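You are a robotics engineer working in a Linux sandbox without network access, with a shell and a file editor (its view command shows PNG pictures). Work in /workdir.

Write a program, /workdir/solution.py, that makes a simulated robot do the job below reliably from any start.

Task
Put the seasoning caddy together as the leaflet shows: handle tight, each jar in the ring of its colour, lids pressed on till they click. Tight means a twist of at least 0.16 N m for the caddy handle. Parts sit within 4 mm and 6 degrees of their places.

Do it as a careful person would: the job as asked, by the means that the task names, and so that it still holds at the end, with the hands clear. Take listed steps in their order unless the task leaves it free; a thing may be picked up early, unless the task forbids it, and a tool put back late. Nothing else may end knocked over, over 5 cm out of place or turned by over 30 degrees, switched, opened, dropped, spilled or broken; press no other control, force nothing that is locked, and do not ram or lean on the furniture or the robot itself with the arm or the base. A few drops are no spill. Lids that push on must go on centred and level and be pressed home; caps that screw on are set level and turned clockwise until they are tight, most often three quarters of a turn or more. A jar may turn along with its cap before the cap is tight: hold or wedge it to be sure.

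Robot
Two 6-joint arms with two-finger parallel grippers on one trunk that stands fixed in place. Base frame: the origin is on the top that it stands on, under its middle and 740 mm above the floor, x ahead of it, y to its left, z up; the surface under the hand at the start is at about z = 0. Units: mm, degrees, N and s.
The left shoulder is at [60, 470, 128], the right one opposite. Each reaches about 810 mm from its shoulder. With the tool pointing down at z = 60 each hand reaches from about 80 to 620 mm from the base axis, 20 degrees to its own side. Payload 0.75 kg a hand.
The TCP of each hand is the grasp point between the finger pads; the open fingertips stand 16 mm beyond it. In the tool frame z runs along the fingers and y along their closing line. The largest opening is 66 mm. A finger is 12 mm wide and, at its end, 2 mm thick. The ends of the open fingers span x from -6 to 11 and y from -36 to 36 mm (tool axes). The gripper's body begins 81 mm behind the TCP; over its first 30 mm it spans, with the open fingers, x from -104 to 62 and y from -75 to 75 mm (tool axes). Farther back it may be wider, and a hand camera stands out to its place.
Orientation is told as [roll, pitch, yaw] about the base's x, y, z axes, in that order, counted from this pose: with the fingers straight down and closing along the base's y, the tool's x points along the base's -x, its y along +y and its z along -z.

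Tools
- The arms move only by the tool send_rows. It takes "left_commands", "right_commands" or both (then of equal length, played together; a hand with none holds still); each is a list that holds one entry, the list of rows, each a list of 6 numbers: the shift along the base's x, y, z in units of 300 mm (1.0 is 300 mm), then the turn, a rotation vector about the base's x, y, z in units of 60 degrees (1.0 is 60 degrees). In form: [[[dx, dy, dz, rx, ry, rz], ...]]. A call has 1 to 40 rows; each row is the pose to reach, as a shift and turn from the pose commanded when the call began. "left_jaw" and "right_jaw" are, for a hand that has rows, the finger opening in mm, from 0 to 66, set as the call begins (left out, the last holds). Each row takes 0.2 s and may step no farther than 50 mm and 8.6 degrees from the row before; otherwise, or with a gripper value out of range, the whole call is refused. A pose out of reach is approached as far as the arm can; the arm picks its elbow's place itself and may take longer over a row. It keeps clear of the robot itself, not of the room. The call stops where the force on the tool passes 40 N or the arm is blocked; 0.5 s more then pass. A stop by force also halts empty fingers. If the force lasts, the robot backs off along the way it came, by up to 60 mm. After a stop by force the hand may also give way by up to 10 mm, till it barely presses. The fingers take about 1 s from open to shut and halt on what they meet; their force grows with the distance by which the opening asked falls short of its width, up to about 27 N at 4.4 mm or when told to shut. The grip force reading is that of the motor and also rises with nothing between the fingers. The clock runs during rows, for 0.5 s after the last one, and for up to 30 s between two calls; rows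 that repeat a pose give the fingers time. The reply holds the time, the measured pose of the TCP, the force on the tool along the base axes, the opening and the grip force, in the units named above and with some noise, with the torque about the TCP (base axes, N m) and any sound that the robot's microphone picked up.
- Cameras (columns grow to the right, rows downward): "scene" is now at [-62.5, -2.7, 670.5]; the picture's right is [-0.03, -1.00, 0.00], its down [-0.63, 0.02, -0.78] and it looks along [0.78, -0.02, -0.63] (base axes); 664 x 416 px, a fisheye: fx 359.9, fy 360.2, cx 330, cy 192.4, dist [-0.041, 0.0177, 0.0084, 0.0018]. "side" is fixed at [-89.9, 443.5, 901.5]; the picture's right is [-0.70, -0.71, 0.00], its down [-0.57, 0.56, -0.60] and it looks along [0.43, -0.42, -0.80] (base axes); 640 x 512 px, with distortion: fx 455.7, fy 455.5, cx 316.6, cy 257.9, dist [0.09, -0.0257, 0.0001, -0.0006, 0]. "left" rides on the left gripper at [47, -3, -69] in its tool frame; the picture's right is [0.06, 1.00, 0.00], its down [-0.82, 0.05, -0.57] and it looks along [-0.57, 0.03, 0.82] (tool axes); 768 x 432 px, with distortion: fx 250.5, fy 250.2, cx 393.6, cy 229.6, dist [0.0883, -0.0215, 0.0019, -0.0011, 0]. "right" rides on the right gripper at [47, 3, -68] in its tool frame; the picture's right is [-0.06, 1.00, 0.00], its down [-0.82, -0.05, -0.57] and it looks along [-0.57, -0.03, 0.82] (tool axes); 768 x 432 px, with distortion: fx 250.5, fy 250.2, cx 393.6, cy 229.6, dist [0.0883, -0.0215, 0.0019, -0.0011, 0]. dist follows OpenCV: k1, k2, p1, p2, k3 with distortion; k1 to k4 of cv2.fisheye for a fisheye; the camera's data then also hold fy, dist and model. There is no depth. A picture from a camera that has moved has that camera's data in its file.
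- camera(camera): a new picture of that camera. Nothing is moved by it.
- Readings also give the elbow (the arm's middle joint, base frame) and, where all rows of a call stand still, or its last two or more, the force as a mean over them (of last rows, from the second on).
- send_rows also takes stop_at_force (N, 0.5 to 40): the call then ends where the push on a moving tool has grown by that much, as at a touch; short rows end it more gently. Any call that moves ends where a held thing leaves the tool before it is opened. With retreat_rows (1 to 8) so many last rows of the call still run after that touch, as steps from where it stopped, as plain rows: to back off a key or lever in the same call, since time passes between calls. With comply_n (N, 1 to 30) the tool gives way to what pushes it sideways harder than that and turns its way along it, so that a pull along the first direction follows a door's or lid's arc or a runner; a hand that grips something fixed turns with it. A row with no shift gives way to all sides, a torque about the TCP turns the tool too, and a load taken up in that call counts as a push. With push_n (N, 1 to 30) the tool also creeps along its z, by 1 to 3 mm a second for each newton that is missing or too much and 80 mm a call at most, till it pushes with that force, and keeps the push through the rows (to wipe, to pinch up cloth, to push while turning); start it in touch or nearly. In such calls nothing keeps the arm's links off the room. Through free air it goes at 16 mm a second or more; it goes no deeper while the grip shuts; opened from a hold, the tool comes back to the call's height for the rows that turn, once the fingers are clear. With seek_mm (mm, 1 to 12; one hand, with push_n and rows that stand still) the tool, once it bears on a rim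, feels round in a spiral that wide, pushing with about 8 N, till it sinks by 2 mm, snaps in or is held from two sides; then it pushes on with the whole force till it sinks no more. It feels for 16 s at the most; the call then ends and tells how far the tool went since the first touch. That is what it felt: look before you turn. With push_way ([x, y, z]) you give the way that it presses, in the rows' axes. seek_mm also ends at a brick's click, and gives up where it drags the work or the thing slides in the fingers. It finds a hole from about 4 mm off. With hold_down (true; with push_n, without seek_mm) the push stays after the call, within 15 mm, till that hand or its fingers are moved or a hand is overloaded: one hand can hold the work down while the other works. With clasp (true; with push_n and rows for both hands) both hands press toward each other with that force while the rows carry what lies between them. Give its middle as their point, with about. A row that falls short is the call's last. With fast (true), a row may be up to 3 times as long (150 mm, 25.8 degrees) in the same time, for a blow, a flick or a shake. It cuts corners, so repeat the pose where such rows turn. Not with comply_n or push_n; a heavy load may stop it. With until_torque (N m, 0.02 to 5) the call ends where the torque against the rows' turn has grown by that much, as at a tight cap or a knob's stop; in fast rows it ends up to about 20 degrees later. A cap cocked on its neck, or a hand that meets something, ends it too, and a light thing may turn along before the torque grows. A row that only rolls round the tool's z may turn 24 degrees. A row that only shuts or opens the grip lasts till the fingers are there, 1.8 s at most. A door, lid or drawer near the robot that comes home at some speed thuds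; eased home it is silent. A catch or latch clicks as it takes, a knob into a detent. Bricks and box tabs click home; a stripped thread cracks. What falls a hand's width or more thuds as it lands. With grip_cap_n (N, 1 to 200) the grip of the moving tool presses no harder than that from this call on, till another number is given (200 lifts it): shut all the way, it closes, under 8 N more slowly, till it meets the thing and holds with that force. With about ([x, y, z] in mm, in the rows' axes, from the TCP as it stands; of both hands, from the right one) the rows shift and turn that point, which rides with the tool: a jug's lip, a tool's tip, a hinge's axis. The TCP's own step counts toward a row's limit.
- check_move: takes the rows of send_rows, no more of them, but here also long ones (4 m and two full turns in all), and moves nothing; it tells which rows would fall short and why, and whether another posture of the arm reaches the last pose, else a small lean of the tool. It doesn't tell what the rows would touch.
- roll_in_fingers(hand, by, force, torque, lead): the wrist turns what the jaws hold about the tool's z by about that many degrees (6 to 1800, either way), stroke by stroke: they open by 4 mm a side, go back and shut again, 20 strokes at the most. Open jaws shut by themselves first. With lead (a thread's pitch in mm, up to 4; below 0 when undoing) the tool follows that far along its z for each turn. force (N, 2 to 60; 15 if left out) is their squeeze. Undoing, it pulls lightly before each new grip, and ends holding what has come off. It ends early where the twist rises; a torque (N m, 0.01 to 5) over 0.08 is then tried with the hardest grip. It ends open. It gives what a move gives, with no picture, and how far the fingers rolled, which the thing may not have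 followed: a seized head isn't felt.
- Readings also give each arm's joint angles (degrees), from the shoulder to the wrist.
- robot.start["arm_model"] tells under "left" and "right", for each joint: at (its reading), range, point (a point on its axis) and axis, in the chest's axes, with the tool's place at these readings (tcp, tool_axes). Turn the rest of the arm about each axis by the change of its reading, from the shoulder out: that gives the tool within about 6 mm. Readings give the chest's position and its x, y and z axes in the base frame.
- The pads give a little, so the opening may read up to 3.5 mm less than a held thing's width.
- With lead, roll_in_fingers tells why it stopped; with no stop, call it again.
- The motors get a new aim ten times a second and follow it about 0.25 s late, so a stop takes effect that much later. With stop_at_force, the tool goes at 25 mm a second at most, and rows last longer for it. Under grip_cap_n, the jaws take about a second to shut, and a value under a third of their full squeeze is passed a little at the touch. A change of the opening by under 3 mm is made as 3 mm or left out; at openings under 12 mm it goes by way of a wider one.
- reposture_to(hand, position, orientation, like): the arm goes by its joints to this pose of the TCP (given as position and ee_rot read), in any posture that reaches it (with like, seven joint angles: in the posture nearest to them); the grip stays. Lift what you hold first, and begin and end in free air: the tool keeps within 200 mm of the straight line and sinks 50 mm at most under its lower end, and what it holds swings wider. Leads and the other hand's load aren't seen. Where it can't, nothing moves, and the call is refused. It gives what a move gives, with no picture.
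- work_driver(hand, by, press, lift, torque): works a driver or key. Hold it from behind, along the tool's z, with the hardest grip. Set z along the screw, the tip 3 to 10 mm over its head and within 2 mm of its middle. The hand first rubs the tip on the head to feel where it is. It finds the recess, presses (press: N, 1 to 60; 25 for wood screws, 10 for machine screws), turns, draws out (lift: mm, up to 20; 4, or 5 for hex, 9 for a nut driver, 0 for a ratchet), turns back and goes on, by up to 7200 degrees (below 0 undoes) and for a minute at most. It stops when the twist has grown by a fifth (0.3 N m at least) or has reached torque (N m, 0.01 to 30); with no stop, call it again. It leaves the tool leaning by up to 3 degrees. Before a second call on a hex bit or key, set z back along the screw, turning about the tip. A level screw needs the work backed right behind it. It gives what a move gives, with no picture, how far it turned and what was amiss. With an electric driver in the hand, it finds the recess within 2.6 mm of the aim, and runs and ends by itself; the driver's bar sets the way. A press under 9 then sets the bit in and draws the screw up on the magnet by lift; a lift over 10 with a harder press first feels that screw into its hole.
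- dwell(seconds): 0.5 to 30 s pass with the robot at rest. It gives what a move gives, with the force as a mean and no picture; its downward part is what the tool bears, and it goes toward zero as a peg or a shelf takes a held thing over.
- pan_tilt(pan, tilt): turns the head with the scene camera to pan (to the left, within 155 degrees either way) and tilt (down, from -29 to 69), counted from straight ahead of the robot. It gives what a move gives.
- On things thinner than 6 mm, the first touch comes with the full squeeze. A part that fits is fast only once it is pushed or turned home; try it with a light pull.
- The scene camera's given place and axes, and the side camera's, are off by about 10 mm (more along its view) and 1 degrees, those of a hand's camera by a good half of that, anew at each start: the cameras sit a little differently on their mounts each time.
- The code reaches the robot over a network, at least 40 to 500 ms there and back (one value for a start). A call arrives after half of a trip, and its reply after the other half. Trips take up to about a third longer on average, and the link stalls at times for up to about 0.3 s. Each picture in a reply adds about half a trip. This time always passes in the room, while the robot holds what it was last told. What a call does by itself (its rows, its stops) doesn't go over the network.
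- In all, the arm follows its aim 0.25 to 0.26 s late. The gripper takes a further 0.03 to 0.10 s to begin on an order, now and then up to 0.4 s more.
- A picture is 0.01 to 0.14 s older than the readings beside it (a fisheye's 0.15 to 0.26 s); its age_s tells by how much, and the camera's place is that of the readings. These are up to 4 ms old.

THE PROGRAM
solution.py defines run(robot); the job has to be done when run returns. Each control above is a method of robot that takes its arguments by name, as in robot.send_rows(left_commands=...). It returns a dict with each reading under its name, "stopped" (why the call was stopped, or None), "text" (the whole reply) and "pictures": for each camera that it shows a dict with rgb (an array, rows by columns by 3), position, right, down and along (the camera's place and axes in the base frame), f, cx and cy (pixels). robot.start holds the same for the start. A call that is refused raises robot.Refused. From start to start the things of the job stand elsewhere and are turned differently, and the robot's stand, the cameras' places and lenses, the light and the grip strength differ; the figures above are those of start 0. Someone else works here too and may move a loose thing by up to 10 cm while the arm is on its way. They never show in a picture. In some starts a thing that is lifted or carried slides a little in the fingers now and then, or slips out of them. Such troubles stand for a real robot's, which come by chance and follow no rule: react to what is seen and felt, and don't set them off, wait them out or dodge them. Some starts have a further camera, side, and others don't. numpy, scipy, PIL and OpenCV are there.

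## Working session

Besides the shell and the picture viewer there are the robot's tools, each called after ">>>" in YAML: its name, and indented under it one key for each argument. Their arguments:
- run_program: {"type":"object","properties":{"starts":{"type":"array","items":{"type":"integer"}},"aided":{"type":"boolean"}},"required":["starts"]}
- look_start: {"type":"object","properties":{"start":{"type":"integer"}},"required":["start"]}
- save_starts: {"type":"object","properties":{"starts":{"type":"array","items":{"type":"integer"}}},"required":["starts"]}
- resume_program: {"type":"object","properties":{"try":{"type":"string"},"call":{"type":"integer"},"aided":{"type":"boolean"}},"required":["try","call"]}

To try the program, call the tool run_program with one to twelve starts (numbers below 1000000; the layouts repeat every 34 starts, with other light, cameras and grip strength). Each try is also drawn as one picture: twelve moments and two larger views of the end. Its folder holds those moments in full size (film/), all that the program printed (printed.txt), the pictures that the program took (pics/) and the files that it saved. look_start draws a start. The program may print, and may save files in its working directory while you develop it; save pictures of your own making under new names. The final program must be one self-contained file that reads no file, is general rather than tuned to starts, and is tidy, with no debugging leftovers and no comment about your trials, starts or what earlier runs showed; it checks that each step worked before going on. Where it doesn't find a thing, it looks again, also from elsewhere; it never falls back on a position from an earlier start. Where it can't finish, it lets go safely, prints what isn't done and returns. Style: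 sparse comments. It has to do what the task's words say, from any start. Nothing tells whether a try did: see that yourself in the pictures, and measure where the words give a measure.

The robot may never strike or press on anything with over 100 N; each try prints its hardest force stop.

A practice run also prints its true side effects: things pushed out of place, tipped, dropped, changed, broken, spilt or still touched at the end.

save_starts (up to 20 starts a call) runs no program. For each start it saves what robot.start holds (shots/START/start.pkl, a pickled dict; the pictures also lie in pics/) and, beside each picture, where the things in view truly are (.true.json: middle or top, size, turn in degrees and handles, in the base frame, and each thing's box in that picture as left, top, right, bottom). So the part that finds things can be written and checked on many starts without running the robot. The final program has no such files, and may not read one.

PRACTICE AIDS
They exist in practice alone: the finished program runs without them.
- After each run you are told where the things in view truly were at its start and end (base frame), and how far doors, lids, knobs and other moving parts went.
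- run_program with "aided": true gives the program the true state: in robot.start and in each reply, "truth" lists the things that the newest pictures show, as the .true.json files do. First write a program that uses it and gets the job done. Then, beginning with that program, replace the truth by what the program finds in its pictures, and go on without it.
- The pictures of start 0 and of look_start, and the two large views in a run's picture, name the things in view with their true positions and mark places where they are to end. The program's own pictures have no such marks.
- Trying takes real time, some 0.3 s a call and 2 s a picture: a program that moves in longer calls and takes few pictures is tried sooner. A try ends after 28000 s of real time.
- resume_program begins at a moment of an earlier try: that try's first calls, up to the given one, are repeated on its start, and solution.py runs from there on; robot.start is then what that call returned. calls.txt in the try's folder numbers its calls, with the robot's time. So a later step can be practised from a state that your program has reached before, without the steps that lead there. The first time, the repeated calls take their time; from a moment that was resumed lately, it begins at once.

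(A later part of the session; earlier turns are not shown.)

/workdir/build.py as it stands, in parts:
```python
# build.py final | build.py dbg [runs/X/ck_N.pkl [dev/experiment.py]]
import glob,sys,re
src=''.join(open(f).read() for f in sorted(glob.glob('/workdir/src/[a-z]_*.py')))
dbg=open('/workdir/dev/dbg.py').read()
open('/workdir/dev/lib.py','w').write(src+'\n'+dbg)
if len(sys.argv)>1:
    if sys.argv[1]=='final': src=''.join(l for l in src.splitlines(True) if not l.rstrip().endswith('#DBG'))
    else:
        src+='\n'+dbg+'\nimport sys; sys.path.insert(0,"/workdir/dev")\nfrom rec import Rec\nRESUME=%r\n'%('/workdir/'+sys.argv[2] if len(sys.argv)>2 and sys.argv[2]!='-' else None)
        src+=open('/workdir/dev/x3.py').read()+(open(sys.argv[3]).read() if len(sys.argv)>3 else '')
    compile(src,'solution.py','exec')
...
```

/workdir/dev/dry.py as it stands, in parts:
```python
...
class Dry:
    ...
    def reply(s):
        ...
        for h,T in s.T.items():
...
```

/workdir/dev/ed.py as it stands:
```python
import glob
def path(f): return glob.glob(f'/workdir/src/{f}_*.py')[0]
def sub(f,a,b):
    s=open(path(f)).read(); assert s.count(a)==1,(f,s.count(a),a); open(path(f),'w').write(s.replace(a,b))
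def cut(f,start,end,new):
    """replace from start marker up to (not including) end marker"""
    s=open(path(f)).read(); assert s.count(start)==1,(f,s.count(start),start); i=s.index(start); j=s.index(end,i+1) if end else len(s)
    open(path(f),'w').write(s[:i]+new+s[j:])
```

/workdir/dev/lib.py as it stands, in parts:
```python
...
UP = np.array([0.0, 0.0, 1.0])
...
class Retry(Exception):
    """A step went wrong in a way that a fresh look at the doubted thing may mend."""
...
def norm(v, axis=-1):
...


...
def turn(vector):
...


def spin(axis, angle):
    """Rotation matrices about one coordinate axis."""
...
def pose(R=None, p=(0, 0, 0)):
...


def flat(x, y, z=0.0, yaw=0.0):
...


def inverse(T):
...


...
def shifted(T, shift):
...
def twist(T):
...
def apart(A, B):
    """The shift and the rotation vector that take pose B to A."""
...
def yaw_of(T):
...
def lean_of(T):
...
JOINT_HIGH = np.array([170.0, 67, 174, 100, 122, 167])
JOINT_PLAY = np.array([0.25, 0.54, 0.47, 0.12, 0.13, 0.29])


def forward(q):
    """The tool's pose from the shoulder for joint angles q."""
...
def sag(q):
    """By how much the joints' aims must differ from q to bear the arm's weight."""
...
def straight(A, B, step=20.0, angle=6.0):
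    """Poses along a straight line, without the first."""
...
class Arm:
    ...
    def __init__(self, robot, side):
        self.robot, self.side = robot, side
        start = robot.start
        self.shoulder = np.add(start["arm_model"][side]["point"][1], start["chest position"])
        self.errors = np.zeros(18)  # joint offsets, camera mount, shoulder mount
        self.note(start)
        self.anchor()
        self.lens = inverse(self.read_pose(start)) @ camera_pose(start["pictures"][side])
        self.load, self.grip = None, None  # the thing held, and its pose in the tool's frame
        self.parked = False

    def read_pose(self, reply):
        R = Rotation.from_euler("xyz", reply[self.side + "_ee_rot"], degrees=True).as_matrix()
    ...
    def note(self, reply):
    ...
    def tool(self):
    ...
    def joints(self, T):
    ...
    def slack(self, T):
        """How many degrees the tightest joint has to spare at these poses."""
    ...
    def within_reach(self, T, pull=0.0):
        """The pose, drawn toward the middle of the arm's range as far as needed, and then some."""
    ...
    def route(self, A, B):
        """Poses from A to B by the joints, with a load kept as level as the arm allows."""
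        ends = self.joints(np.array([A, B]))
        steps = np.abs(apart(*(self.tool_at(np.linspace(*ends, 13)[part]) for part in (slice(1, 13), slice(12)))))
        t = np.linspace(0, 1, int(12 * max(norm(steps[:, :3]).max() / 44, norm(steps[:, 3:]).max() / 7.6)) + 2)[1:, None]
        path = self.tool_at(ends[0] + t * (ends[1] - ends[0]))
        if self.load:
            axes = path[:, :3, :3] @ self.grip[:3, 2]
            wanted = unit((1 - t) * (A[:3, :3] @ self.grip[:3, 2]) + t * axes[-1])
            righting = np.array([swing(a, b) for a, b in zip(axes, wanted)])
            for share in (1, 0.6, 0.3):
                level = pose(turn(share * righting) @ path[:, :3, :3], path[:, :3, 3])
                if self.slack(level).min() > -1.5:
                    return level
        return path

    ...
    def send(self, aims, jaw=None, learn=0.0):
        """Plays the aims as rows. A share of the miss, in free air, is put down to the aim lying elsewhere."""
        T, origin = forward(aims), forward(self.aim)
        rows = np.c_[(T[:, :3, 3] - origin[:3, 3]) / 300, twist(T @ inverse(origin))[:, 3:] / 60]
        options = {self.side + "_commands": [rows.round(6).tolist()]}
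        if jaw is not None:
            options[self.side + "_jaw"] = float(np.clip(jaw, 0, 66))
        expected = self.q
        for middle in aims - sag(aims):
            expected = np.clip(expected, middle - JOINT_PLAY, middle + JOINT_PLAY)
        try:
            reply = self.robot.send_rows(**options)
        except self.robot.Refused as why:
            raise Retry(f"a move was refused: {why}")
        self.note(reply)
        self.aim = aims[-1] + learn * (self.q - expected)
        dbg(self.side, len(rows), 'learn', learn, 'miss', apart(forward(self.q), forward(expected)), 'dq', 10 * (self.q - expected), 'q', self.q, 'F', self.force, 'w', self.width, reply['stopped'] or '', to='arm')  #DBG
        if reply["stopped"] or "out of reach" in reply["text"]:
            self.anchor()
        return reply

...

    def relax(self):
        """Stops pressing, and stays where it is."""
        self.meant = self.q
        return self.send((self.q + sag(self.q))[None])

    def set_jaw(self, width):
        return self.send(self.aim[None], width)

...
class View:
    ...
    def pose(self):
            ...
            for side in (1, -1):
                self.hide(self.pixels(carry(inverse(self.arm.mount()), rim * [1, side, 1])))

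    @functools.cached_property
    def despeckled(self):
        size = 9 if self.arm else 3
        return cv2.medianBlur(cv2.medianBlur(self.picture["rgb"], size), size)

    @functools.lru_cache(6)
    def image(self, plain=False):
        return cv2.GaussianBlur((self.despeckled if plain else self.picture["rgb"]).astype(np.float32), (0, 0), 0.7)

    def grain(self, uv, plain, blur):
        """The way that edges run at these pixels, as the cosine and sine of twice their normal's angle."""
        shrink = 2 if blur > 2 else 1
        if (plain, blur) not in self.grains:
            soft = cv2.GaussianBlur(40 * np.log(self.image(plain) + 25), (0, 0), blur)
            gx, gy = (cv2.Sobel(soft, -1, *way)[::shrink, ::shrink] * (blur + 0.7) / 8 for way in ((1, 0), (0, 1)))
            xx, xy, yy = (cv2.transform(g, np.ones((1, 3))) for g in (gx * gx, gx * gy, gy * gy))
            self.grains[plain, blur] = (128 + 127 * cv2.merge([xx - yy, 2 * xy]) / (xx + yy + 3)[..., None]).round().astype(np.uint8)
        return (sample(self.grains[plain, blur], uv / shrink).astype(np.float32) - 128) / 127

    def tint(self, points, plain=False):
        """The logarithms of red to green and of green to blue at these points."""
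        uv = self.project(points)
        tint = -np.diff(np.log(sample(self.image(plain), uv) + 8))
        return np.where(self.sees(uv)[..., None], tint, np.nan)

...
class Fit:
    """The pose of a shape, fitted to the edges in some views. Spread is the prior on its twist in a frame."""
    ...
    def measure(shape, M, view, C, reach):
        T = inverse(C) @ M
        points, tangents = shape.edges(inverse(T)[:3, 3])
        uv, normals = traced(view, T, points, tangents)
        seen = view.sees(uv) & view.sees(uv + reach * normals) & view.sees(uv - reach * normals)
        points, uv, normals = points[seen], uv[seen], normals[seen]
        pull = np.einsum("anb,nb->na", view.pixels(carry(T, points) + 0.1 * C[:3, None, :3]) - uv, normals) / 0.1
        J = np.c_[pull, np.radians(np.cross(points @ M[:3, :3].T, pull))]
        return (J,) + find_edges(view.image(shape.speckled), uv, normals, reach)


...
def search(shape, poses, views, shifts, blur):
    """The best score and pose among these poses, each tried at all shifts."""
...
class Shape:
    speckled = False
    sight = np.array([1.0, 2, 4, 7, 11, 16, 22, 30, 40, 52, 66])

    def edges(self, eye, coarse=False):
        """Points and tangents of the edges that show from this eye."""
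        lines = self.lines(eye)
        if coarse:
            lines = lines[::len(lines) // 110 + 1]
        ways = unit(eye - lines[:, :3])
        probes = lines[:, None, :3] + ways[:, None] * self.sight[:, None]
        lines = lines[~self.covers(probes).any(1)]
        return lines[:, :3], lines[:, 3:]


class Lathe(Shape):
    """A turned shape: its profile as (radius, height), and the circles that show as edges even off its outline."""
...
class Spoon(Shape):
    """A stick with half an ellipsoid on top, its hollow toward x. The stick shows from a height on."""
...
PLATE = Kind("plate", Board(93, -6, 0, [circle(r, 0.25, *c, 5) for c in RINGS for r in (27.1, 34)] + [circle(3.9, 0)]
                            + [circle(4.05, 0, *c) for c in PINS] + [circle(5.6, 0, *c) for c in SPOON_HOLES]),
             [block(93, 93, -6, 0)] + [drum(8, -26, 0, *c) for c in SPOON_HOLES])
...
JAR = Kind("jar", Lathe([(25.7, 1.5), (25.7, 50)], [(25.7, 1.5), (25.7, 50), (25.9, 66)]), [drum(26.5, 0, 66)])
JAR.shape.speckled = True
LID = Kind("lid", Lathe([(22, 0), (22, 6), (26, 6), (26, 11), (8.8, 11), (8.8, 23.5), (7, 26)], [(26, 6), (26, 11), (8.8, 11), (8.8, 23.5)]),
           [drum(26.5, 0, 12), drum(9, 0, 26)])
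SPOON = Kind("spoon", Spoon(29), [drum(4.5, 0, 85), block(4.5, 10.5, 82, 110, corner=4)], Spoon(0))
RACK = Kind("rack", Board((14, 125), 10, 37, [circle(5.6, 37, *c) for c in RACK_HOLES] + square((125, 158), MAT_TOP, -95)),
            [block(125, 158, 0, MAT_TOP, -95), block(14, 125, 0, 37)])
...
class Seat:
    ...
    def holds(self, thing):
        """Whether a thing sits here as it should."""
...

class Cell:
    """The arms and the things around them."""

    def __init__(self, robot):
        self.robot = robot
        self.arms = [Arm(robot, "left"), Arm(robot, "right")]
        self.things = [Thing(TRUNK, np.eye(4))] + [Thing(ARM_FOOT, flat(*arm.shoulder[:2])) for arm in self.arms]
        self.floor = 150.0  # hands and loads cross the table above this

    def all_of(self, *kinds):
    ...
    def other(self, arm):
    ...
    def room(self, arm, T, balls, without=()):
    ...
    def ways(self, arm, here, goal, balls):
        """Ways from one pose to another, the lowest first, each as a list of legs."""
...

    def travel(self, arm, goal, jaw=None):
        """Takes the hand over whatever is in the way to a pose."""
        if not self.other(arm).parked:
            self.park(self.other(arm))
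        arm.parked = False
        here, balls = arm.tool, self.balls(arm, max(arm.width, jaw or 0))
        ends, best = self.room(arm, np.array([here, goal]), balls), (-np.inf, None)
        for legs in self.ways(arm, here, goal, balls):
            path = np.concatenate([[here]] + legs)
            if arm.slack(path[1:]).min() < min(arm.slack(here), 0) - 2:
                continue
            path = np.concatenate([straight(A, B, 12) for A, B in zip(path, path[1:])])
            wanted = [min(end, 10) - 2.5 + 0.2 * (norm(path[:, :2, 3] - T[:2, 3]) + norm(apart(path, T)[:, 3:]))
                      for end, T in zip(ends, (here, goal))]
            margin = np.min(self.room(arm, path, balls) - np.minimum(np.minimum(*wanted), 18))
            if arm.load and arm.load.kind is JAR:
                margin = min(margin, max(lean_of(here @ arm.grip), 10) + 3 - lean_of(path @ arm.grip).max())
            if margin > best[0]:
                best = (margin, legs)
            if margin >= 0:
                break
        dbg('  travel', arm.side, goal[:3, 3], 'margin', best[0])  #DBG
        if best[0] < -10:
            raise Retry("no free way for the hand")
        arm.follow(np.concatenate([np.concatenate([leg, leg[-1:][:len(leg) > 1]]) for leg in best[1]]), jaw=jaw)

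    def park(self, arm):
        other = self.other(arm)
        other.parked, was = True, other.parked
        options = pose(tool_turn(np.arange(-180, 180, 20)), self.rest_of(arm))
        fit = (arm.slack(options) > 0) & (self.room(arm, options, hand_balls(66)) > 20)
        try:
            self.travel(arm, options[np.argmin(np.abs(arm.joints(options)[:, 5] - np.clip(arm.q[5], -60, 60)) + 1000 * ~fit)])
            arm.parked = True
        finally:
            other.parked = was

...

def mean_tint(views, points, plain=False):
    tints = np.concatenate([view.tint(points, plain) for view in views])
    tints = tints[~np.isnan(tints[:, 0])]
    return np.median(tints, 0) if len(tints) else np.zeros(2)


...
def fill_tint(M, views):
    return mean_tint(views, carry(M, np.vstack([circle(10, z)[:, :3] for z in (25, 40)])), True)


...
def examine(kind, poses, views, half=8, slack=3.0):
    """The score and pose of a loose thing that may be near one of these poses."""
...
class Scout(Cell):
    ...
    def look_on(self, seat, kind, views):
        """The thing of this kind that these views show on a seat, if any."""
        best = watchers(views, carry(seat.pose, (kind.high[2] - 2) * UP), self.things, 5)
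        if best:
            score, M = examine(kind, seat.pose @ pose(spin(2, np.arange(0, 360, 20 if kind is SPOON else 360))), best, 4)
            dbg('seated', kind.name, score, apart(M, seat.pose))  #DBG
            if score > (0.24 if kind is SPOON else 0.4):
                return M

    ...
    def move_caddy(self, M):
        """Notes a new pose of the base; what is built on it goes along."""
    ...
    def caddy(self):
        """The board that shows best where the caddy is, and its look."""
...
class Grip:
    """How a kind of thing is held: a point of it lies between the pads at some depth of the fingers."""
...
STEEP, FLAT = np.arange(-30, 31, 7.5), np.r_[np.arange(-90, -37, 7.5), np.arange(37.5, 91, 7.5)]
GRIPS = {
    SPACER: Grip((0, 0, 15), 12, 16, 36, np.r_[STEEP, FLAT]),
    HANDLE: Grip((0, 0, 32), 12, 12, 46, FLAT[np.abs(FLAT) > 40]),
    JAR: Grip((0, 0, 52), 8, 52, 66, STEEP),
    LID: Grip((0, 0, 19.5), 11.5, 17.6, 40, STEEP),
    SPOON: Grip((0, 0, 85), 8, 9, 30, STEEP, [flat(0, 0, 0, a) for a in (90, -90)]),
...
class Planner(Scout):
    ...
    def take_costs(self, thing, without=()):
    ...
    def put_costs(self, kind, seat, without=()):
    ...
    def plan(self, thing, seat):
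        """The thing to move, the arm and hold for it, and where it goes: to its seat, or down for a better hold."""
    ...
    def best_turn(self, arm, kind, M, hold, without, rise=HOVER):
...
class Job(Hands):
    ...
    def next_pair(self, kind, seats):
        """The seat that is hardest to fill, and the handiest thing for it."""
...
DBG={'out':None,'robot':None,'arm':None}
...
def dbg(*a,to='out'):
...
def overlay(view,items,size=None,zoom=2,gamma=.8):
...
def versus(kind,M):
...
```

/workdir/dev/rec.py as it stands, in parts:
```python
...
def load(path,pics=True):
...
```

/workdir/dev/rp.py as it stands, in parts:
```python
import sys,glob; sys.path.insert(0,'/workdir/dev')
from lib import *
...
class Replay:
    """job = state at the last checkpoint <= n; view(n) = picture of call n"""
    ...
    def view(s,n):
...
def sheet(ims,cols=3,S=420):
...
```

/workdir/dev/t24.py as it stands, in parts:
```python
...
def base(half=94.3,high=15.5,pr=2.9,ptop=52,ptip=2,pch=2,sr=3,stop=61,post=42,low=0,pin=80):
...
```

```bash
cd /workdir && cp -r src src_bak_025 && cat > dev/e9.py <<'E'
import sys; sys.path.insert(0,'/workdir/dev')
from ed import *
sub('b','''JOINT_PLAY = np.array([0.25, 0.54, 0.47, 0.12, 0.13, 0.29])
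''','''JOINT_PLAY = np.array([0.25, 0.54, 0.47, 0.12, 0.13, 0.29])
JOINT_GIVE = np.array([0.4, 0.54, 0.56, 1.0, 1.8, 1.8])  # degrees a N m
''')
sub('b','''        self.parked = False

    def read_pose''','''        self.parked, self.clicked = False, False

    def read_pose''')
sub('b','''            if norm(step) if False else ''' if False else '''            for share in (1, 0.6, 0.3):
                level = pose(turn(share * righting) @ path[:, :3, :3], path[:, :3, 3])
                if self.slack(level).min() > -1.5:
                    return level
''','''            for share in (1, 0.6, 0.3):
                level = pose(turn(share * righting) @ path[:, :3, :3], path[:, :3, 3])
                if self.load.kind is JAR or self.slack(level).min() > -1.5:
                    return level
''')
sub('b','''        self.note(reply)
        self.aim = aims[-1]''','''        self.note(reply)
        self.clicked |= "snap" in reply["text"] or "click" in reply["text"]
        self.aim = aims[-1]''')
cut('b','''    def relax(self):''','''    def set_jaw''','''    def push(self, force):
        """Presses straight down by so much more: each joint is aimed as far ahead as it gives."""
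        levers = (forward(self.q + np.eye(6))[:, 2, 3] - forward(self.q)[2, 3]) * np.degrees(0.001)
        return self.run(np.tile(self.meant - force * levers * JOINT_GIVE, (2, 1)), learn=0.0, pressing=True)

    def relax(self):
        """Stops pressing, and stays where it is."""
        self.meant, ease = self.q, self.q + sag(self.q)
        return self.send(np.linspace(self.aim, ease, int(np.abs(ease - self.aim).max() / 2) + 2)[1:])

''')
cut('g','''    def travel(self, arm, goal, jaw=None):''','''    def park''','''    def travel(self, arm, goal, jaw=None):
        """Takes the hand over whatever is in the way to a pose."""
        if not self.other(arm).parked:
            self.park(self.other(arm))
        arm.parked = False
        ends, balls = np.array([arm.tool, goal]), self.balls(arm, max(arm.width, jaw or 0))
        end_room, end_slack = np.minimum(self.room(arm, ends, balls), 10), min(arm.slack(ends).min(), 0)

        def lack(path):
            """By how much each pose is too near to something or too far for the arm."""
            away = [norm(path[:, :2, 3] - T[:2, 3]) + norm(apart(path, T)[:, 3:]) for T in ends]
            wanted = np.minimum(np.min(end_room[:, None] - 2.5 + 0.2 * np.array(away), 0), 18)
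            return np.maximum(wanted - self.room(arm, path, balls), 0) + 3 * np.maximum(end_slack - 1.5 - arm.slack(path), 0)

        tried = []
        for legs in self.ways(arm, *ends, balls):
            rows = np.concatenate([np.concatenate([leg, leg[-1:][:len(leg) > 1]]) for leg in legs])
            path = np.concatenate([straight(A, B, 12) for A, B in zip([ends[0], *rows], rows)])
            tried.append((norm(lack(path)), path))
            if tried[-1][0] == 0:
                break
        else:
            paths = [bent(path, lack) for _, path in sorted(tried, key=lambda entry: entry[0])[:3]]
            rows = min(paths, key=lambda path: lack(path).max())
            dbg('  bent', arm.side, goal[:3, 3], min(t[0] for t in tried), [round(lack(path).max(), 1) for path in paths])  #DBG
            if lack(rows).max() > 10:
                raise Retry("no free way for the hand")
        arm.follow(rows, jaw=jaw)

''')
sub('g','''class Cell:''','''def bent(path, lack):
    """A path, bent at random away from where it lacks room."""
    dice, now, steps = np.random.default_rng(0), lack(path), np.arange(len(path))
    for _ in range(150):
        if now.max() < 1:
            break
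        at, width = dice.choice(steps, p=now / now.sum()), dice.integers(4, 25)
        bump = np.interp(steps, [max(at - width, -1), at, min(at + width, len(path) - 1) + 1e-6], [0, at < len(path) - 1, 0])
        trial, new = shifted(path, bump[:, None] * dice.normal(0, 4 + now[at] / 2, 3)), now.copy()
        new[bump > 0] = lack(trial[bump > 0]) if bump.any() else []
        if norm(new) < norm(now):
            path, now = trial, new
    return path


class Cell:''')
E
python3 dev/e9.py && python3 build.py && cat > dev/t70.py <<'E'
import sys,time; sys.path.insert(0,'/workdir/dev')
from rp import *
DBG['out']=sys.stdout
import lib
lib.checkpoint=lambda j:None
for run,n,m,kind in (('025_start4',466,474,LID),('025_start8',412,420,JAR)):
    R=Replay(run,n); job=R.job; seats=job.kept[kind]
    thing,seat=job.next_pair(kind,[s for s in seats if not s.thing]); thing,side,c,seat=job.plan(thing,seat)
    arm=job.arms[side]; arm.note(R.log[m][2]); hold=GRIPS[kind].holds[c]
    arm.load,arm.grip=thing,inverse(hold); job.other(arm).parked=True
    arm.q=arm.joints(arm.within_reach(shifted(arm.tool,50*UP)))
    t=job.best_turn(arm,kind,seat.pose,inverse(arm.grip),[thing],seat.entry+25)
    def follow(rows,**k): print(len(rows),norm(np.diff(rows[:,:3,3],axis=0)).round().astype(int).max(),arm.slack(rows).min(),job.room(arm,rows,job.balls(arm,arm.width)).round().astype(int)[::3],lean_of(rows@arm.grip).max())
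    arm.follow=follow; t0=time.time()
    job.travel(arm,shifted(seat.pose@t@inverse(arm.grip),(seat.entry+22)*UP)); print(time.time()-t0)
E
python3 dev/t70.py
```

```text
 plan lid [140 87.9 13.7] 0.01 right hold 4 cost 0.00 0.00 0.00 to [326 -15.0 80.8] 0.00 True
   bent right [324 -14.1 137] 24.35 [np.float64(0.7), np.float64(0.4), np.float64(0.0)]
34 15 7.848309743915724 [24 19 13 13 25 25 25 20 25 25 25 20] 0.3072457009689869
0.7890396118164062
 plan jar [477 -233 32.4] 0.01 right hold 0 cost 6.92 0.00 0.00 to [250 121 17.8] 0.00 True
   bent right [244 118 129] 44.80 [np.float64(0.0), np.float64(0.0), np.float64(0.0)]
98 13 -1.4090574286224467 [24 25 24 16 25 25 25 25 25 25 25 25 25 25 25 25 25 25 25 25 25 25 25 25
 25 25 25 25 25 20 15 13 11] 0.2611107632616913
1.6334140300750732
```

```bash
cd /workdir && cat > dev/e10.py <<'E'
import sys; sys.path.insert(0,'/workdir/dev')
from ed import *
sub('g','''        bump = np.interp(steps, [max(at - width, -1), at, min(at + width, len(path) - 1) + 1e-6], [0, at < len(path) - 1, 0])
''','''        bump = np.interp(steps, [max(at - width, -1), at, min(at + width, steps[-1])], [0, 1, 0])
''')
sub('g',"lack(trial[bump > 0]) if bump.any() else []","lack(trial[bump > 0])")
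sub('g',"[round(lack(path).max(), 1) for path in paths]","np.array([lack(path).max() for path in paths])")
E
python3 dev/e10.py && python3 build.py && cat > dev/t71.py <<'E'
import sys,time; sys.path.insert(0,'/workdir/dev')
from rp import *
for run,n in (('025_start1',611),('025_start3',572),('025_start0',597)):
    R=Replay(run,n); job=R.job; seats=job.kept[SPOON]
    for h,op in ((85,30),(70,30),(70,24),(62,24),(55,24)):
        GRIPS[SPOON]=Grip((0,0,h),8,9,op,STEEP,[flat(0,0,0,a) for a in (90,-90)])
        print(run,h,op,[(job.put_costs(SPOON,s).min(1).round(1).tolist(),int((job.put_costs(SPOON,s)<15).sum())) for s in seats],[float(job.take_costs(t).min().round(1)) for t in job.all_of(SPOON)])
E
python3 dev/t71.py
```

```text
025_start1 85 30 [([inf, 0.0], 18), ([inf, 0.0], 17), ([0.8, 0.0], 24), ([1.3, 0.0], 23)] [0.0, 0.0, 0.0, 0.0]
025_start1 70 30 [([inf, 0.0], 16), ([inf, 0.0], 16), ([0.6, 0.0], 22), ([1.2, 0.0], 21)] [0.0, 0.0, 0.0, 0.0]
025_start1 70 24 [([inf, 0.0], 16), ([inf, 0.0], 16), ([0.6, 0.0], 22), ([1.2, 0.0], 21)] [0.0, 0.0, 0.0, 0.0]
025_start1 62 24 [([inf, 0.0], 12), ([inf, 0.0], 12), ([1.1, 0.0], 17), ([3.2, 0.0], 15)] [0.0, 0.0, 0.0, 0.0]
025_start1 55 24 [([inf, 1.2], 4), ([inf, 1.7], 4), ([2.9, 1.1], 5), ([inf, 3.0], 4)] [0.0, 0.0, 0.0, 0.0]
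025_start3 85 30 [([1.3, 0.0], 23), ([0.0, 0.6], 16), ([0.0, inf], 18), ([0.0, 0.0], 27)] [0.0, 0.0, 0.0, 0.0]
025_start3 70 30 [([1.2, 0.0], 21), ([0.0, 0.6], 14), ([0.0, inf], 16), ([0.0, 0.0], 27)] [0.0, 0.0, 0.0, 0.0]
025_start3 70 24 [([1.2, 0.0], 21), ([0.0, 0.6], 14), ([0.0, inf], 16), ([0.0, 0.0], 27)] [0.0, 0.0, 0.0, 0.0]
025_start3 62 24 [([1.8, 0.0], 16), ([0.1, 2.5], 12), ([0.0, inf], 12), ([0.1, 0.2], 22)] [0.0, 0.0, 0.0, 0.0]
025_start3 55 24 [([6.4, 1.2], 5), ([4.2, inf], 4), ([0.8, inf], 4), ([3.8, 3.2], 8)] [0.0, 0.0, 0.0, 0.0]
025_start0 85 30 [([2.6, 0.0], 20), ([1.3, 0.1], 14), ([0.0, inf], 15), ([0.0, 0.0], 22)] [0.0, 0.0, 0.0, 0.0]
025_start0 70 30 [([2.5, 0.0], 17), ([1.3, 0.1], 12), ([0.0, inf], 15), ([0.0, 0.0], 22)] [0.0, 0.0, 0.0, 0.0]
025_start0 70 24 [([2.3, 0.0], 17), ([1.3, 0.1], 12), ([0.0, inf], 15), ([0.0, 0.0], 22)] [0.0, 0.0, 0.0, 0.0]
025_start0 62 24 [([inf, 0.0], 12), ([6.4, 0.1], 9), ([0.0, inf], 12), ([0.0, 0.0], 18)] [0.0, 0.0, 0.0, 0.0]
025_start0 55 24 [([inf, 1.4], 4), ([inf, 1.8], 3), ([2.0, inf], 4), ([1.3, 2.2], 6)] [0.0, 0.0, 0.0, 0.0]
```

```bash
cd /workdir && cat > dev/t72.py <<'E'
import sys,time,re; sys.path.insert(0,'/workdir/dev')
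from rp import *
STICK=Lathe([(4.5,0),(4.5,70)],[(4.5,0)],gap=1.3)
ims=[]
for run in ('024_start5','024_start3','025_start0','025_start1','025_start3','025_start12'):
    L=[]; cur=None
    for l in open(f'runs/{run}/out.txt'):
        m=re.match(r'(\d+) plan (\w+).* (left|right) hold (\d+)',l)
        if m: cur=(int(m[1]),m[3],int(m[4])) if m[2]=='spoon' else None; k=0
        elif cur and re.match(r'\d+ +load',l) and k<2: L.append((int(l.split()[0]),)+cur); k+=1
    R=Replay(run)
    for n,c,side,h in L[:6]:
        job=R.at(c); view=R.view(n); arm=view.arm; tool=arm.tool
        hold=GRIPS[SPOON].holds[h]; M=tool@inverse(hold); frame=tool@flat(*GRIPS[SPOON].pad)
        tips=frame@pose(spin(1,np.arange(-16,17,1)))@inverse(frame)@M
        sc,S=search(STICK,tips,[view],np.arange(-3,3.1,.5)[:,None]*tool[:3,1],1.2)
        f=Fit(STICK,S,[view],[0.7,1,0.7,2,3,1],(3,2,1.5),frame)
        d=twist(inverse(frame)@f.pose@inverse(M)@frame)
        im=overlay(view,[(STICK,f.pose)],110,2.0); cv2.putText(im,f'{run[2:]} {n} h{h}',(2,12),0,.4,(0,255,255)); cv2.putText(im,f'{sc:.2f} {f.share:.2f} {d[4]:.1f}',(2,212),0,.45,(0,255,255)); ims.append(im)
print(len(ims)); sheet(ims,7,200)
E
python3 dev/t72.py
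```

```text
28
```

View /workdir/view/a.png

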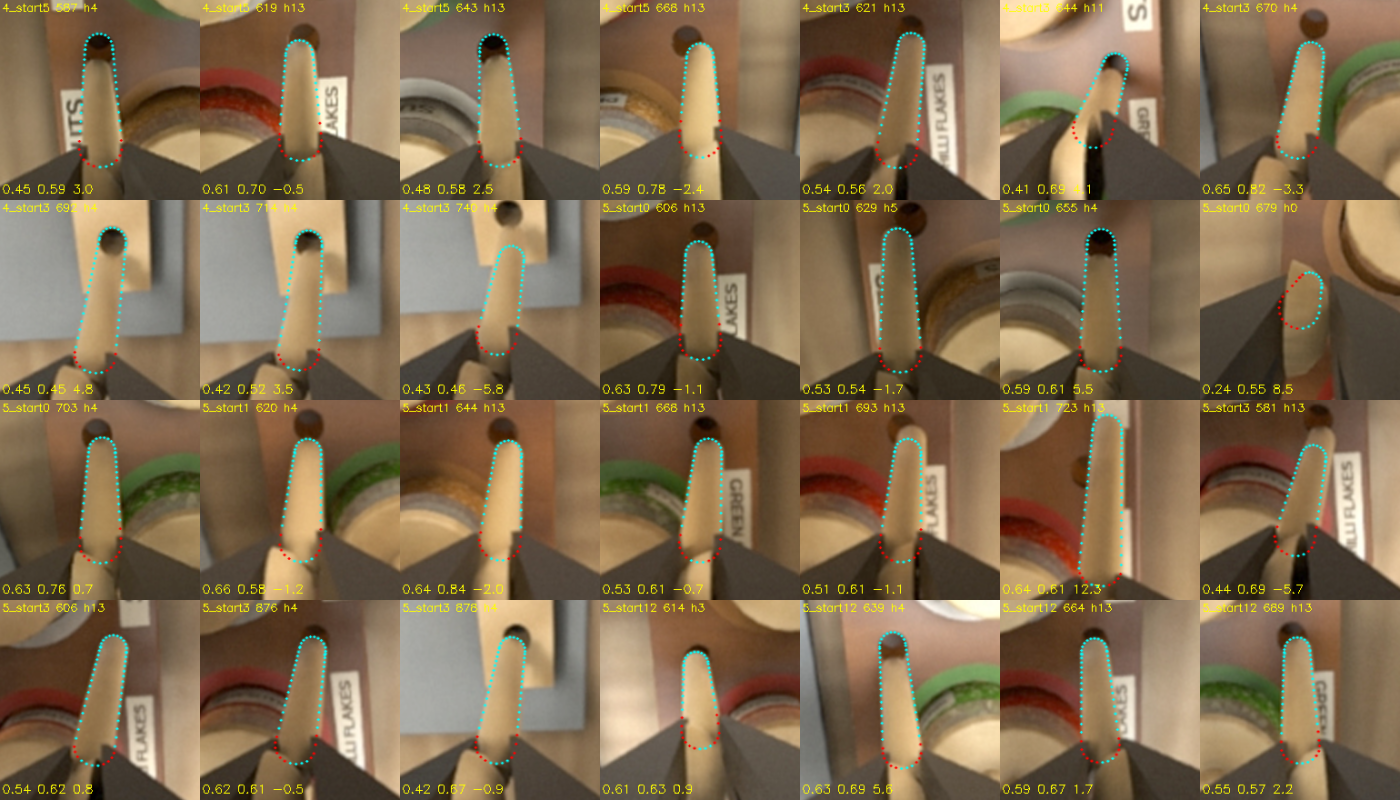

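```bash
cd /workdir && python3 - <<'E'
s=open('dev/t72.py').read()
s=s.replace("        tips=frame","""        rgb=cv2.GaussianBlur(view.picture['rgb'].astype(np.float32),(0,0),0.8)+10
        hue=np.clip(110*(rgb/rgb.mean(2,keepdims=True))**2.5,0,255).astype(np.uint8); view.picture=dict(view.picture,rgb=hue)
        tips=frame""")
open('dev/t73.py','w').write(s)
E
python3 dev/t73.py
```

```text
28
```

View /workdir/view/a.png

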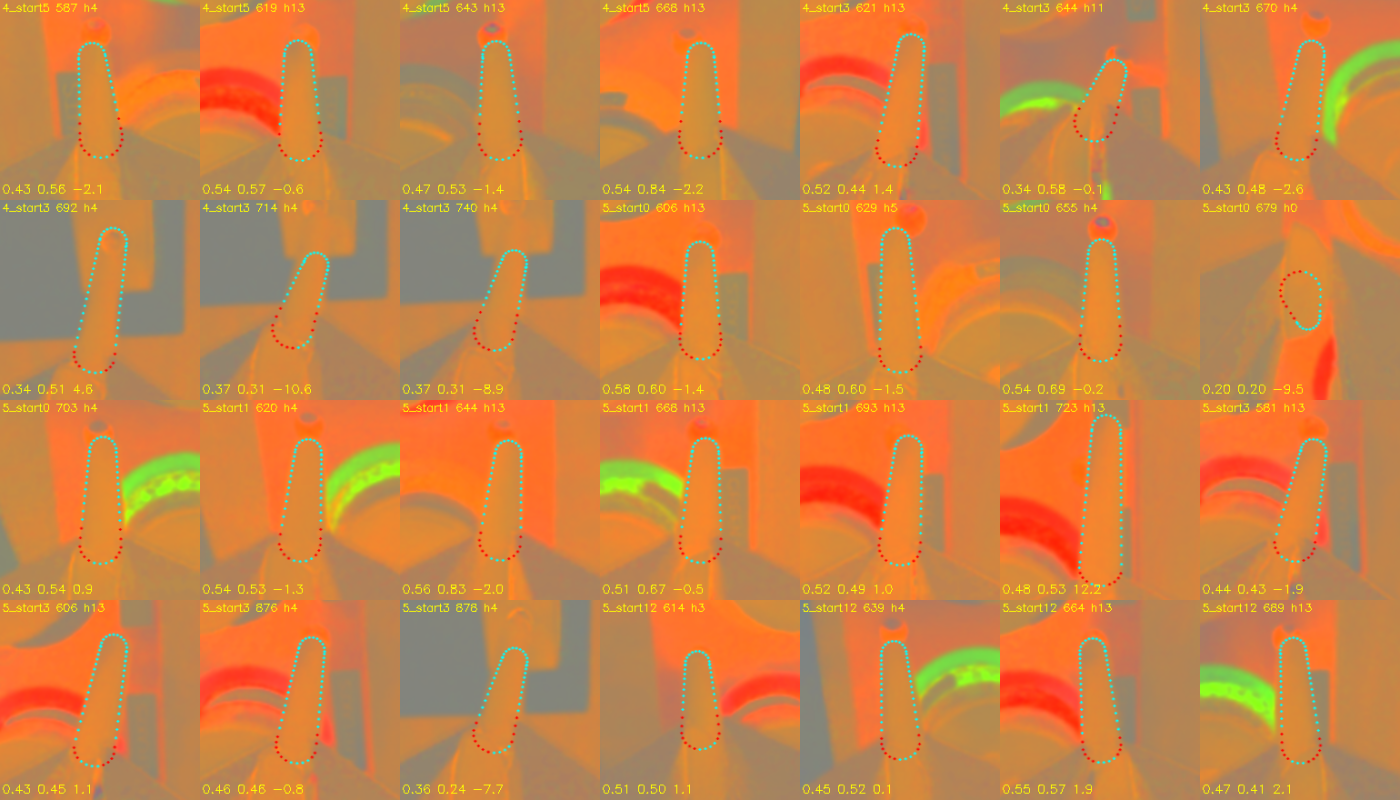

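```bash
cd /workdir && cat > dev/e11.py <<'E'
import sys,re; sys.path.insert(0,'/workdir/dev')
from ed import *
cut('c','''    @functools.lru_cache(6)''','''        shrink = 2''','''    @functools.lru_cache(6)
    def image(self, manner=None):
        """The picture, softened; it may be rid of speckles ("smooth") or of light and shade ("hue")."""
        rgb = (self.despeckled if manner == "smooth" else self.picture["rgb"]).astype(np.float32)
        if manner == "hue":
            rgb = cv2.GaussianBlur(rgb, (0, 0), 0.8) + 10
            rgb = 110 * (rgb / rgb.mean(2, keepdims=True)) ** 2.5
        return cv2.GaussianBlur(rgb, (0, 0), 0.7)

    def grain(self, uv, manner, blur):
        """The way that edges run at these pixels, as the cosine and sine of twice their normal's angle."""
''')
s=open(path('c')).read(); s=s.replace('plain=False','manner=None').replace('plain','manner').replace('shape.speckled','shape.manner'); open(path('c'),'w').write(s)
sub('d','    speckled = False\n','    manner = None\n')
sub('d','JAR.shape.speckled = True\n','')
sub('d',''', Spoon(0))
''',''',
             Lathe([(4.5, 0), (4.5, 60)], [(4.5, 0)], gap=1.3))
JAR.shape.manner, SPOON.held.manner = "smooth", "hue"
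''')
sub('h','def mean_tint(views, points, plain=False):','def mean_tint(views, points, manner=None):')
sub('h','view.tint(points, plain)','view.tint(points, manner)')
sub('h','for z in (25, 40)])), True)','for z in (25, 40)])), "smooth")')
sub('i','''            score, M = examine(kind, seat.pose @ pose(spin(2, np.arange(0, 360, 20 if kind is SPOON else 360))), best, 4)
''','''            score, M = examine(kind, [seat.pose], best, 4)
            if kind is SPOON:
                turned = examine(kind, seat.pose @ pose(spin(2, np.arange(20, 360, 20))), best, 4)
                score, M = turned if turned[0] > score + 0.06 else (score, M)
''')
E
python3 dev/e11.py && python3 build.py && grep -n "plain\|speckled" src/*.py | cut -c1-120; cat > dev/t74.py <<'E'
import sys,time,re; sys.path.insert(0,'/workdir/dev')
from rp import *
for run in ('025_start0','025_start1','025_start3','025_start12'):
    R=Replay(run); out=[]
    ns=[int(l.split()[0]) for l in open(f'runs/{run}/out.txt') if re.match(r'\d+ +caddy',l)]
    for n in [n for n in ns if n>450]:
        job=R.at(n); view=R.view(n); job.move_caddy(flat(*job.base.pose[:2,3],0,yaw_of(job.base.pose)))
        shown,shape=job.caddy(); r=[]
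        for sz in (0.7,0.05):
            f=Fit(shape,shown.pose,[view],[2,2,sz,0.15,0.15,0.7],(4,3,2,1.5)); r.append('%.2f %s'%(f.share,versus(PLATE,f.pose).split('tilt')[0]))
        print(run[4:],n,view.arm.side[0],f.count,*r)
E
python3 dev/t74.py
```

```text
src/c_view.py:93:    def despeckled(self):
src/c_view.py:100:        rgb = (self.despeckled if manner == "smooth" else self.picture["rgb"]).astype(np.float32)
src/h_find.py:119:    """Those of the spots where some views show brass, the plainest first."""
start0 456 r 312 0.63 T[-4.7 0.8 -0.2]  0.62 T[-4.8 0.8 0.2] 
start0 479 r 293 0.61 T[-4.9 1.1 -0.4]  0.57 T[-4.9 1.1 0.2] 
start0 505 l 127 0.71 T[-4.7 1.3 -0.4]  0.72 T[-4.8 1.3 0.2] 
start0 532 r 135 0.74 T[-4.7 0.8 -0.5]  0.75 T[-4.6 0.7 0.2] 
start0 559 r 191 0.69 T[-4.8 1.0 -0.4]  0.66 T[-4.8 1.1 0.2] 
start0 581 r 200 0.69 T[-4.8 0.7 -0.1]  0.68 T[-4.8 0.7 0.3] 
start0 606 r 169 0.73 T[-4.4 1.0 0]  0.73 T[-4.5 1.0 0.3] 
start0 629 r 147 0.69 T[-5.0 1.0 -0.4]  0.66 T[-4.9 0.9 0.2] 
start0 655 r 133 0.75 T[-4.5 1.0 0.1]  0.75 T[-4.5 0.9 0.3] 
start0 679 l 167 0.74 T[-4.7 1.1 -0.6]  0.72 T[-5.0 1.3 0.3] 
start0 703 r 135 0.47 T[-4.9 1.0 -0.1]  0.47 T[-5.2 0.9 0.3] 
start1 455 r 368 0.68 T[0.4 -2.4 -0.3]  0.61 T[0.3 -2.6 0.5] 
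start1 477 r 217 0.60 T[0.8 -2.5 -0.1]  0.57 T[0.9 -2.6 0.5] 
start1 501 r 317 0.71 T[0.4 -2.2 -0.5]  0.56 T[0.3 -2.1 0.5] 
start1 525 r 134 0.83 T[0.4 -2.4 -0.3]  0.76 T[0.6 -2.5 0.5] 
start1 547 r 219 0.70 T[0.5 -2.4 -0.2]  0.64 T[0.3 -2.3 0.5] 
start1 566 r 215 0.74 T[0.1 -2.3 -0.1]  0.69 T[0.2 -2.2 0.5] 
start1 587 r 123 0.68 T[0 -2.2 -0.2]  0.65 T[-0.2 -2.3 0.6] 
start1 620 r 159 0.80 T[0.2 -2.2 -0.1]  0.72 T[0.1 -2.4 0.5] 
start1 644 r 124 0.69 T[0.5 -2.6 -0.6]  0.58 T[0.3 -2.0 0.6] 
start1 668 r 186 0.71 T[-0.6 -2.7 -2.9]  0.42 T[1.2 -1.9 0.6] 
start1 693 r 194 0.21 T[0 -2.7 -0.4]  0.24 T[-0.3 -2.7 0.6] 
start1 723 r 208 0.26 T[-0.1 -2.4 0]  0.24 T[-0.3 -2.7 0.6] 
start3 462 r 275 0.67 T[1.2 -3.2 -0.3]  0.63 T[1.1 -3.2 0.3] 
start3 487 r 83 0.74 T[1.2 -3.1 -0.3]  0.72 T[1.0 -3.4 0.4] 
start3 516 r 158 0.83 T[1.3 -3.1 0]  0.84 T[1.3 -3.1 0.3] 
start3 542 r 257 0.77 T[1.1 -3.3 -0.2]  0.75 T[1.0 -3.3 0.3] 
start3 562 r 206 0.71 T[1.1 -3.3 -0.3]  0.64 T[1.2 -3.3 0.3] 
start3 581 r 184 0.73 T[1.2 -3.0 -0.5]  0.66 T[0.9 -3.1 0.3] 
start3 606 r 201 0.70 T[1.1 -3.2 -0.5]  0.69 T[0.8 -3.2 0.3] 
start3 631 r 200 0.73 T[1.3 -3.1 -0.2]  0.72 T[1.1 -3.0 0.3] 
start3 662 r 183 0.69 T[1.3 -3.0 -0.4]  0.67 T[0.9 -3.2 0.3] 
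start3 692 r 167 0.65 T[1.2 -3.2 -0.3]  0.65 T[1.0 -3.4 0.3] 
start3 724 r 169 0.66 T[1.0 -3.3 -0.4]  0.66 T[0.7 -3.7 0.3] 
start3 876 r 232 0.21 T[2.3 -4.0 2.3]  0.14 T[2.9 -3.6 0.4] 
start12 468 r 329 0.72 T[2.3 -2.7 -0.1]  0.72 T[2.3 -2.7 -0.1] 
start12 500 r 294 0.68 T[2.0 -2.6 -0.3]  0.70 T[2.0 -2.6 -0.1] 
start12 523 r 149 0.80 T[2.5 -2.6 -0.5]  0.80 T[2.5 -2.5 -0.1] 
start12 545 r 140 0.76 T[2.5 -2.2 -0.2]  0.77 T[2.5 -2.2 -0.1] 
start12 565 r 234 0.78 T[2.2 -2.6 -0.2]  0.79 T[2.2 -2.6 -0.1] 
start12 588 r 180 0.70 T[2.1 -2.6 -0.1]  0.70 T[2.1 -2.6 -0.1] 
start12 614 r 174 0.81 T[2.2 -2.4 -0.1]  0.80 T[2.2 -2.4 -0.1] 
start12 639 r 144 0.84 T[2.3 -2.4 -0.1]  0.84 T[2.3 -2.4 -0.1] 
start12 664 r 188 0.68 T[2.5 -2.3 -0.3]  0.70 T[2.4 -2.3 -0.1] 
start12 689 r 192 0.58 T[2.0 -2.6 -0.8]  0.55 T[2.2 -2.4 -0.1] 
```

```bash
cd /workdir && cat > dev/t75.py <<'E'
import sys,time,re; sys.path.insert(0,'/workdir/dev')
from rp import *
ims=[]
for run,n in (('025_start1',644),('025_start1',668),('025_start1',693),('025_start3',876)):
    R=Replay(run); job=R.at(611 if run[-1]=='1' else 572); view=R.view(n); job.move_caddy(flat(*job.base.pose[:2,3],0,yaw_of(job.base.pose)))
    shown,shape=job.caddy(); print(view.q.round(),R.log[n][2]['pictures']['right'].get('age_s'),[ (t['name'],t['centre'],t['tilt'],t['yaw']) for t in DBG['truth'] if 'plate' in t['name']])
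    im=overlay(view,[(shape,shown.pose)],None,2); ims.append(im[:560,200:1200])
sheet(ims,2,760)
E
python3 dev/t75.py
```

```text
[58. 30. 58.  2. 92. 64.] 0.039 [('jar holder plate', [314.0, -116.0, 37.0], 0, -94.0)]
[ 46.  24.  70.   2.  87. 142.] 0.032 [('jar holder plate', [314.0, -116.0, 37.0], 0, -94.0)]
[ 64.   9.  91.   2.  80. -21.] 0.027 [('jar holder plate', [314.0, -116.0, 37.0], 0, -94.0)]
[ 71.  34.  52.   3.  94. -18.] 0.047 [('jar holder plate', [298.0, 27.0, 37.0], 0, -87.0)]
```

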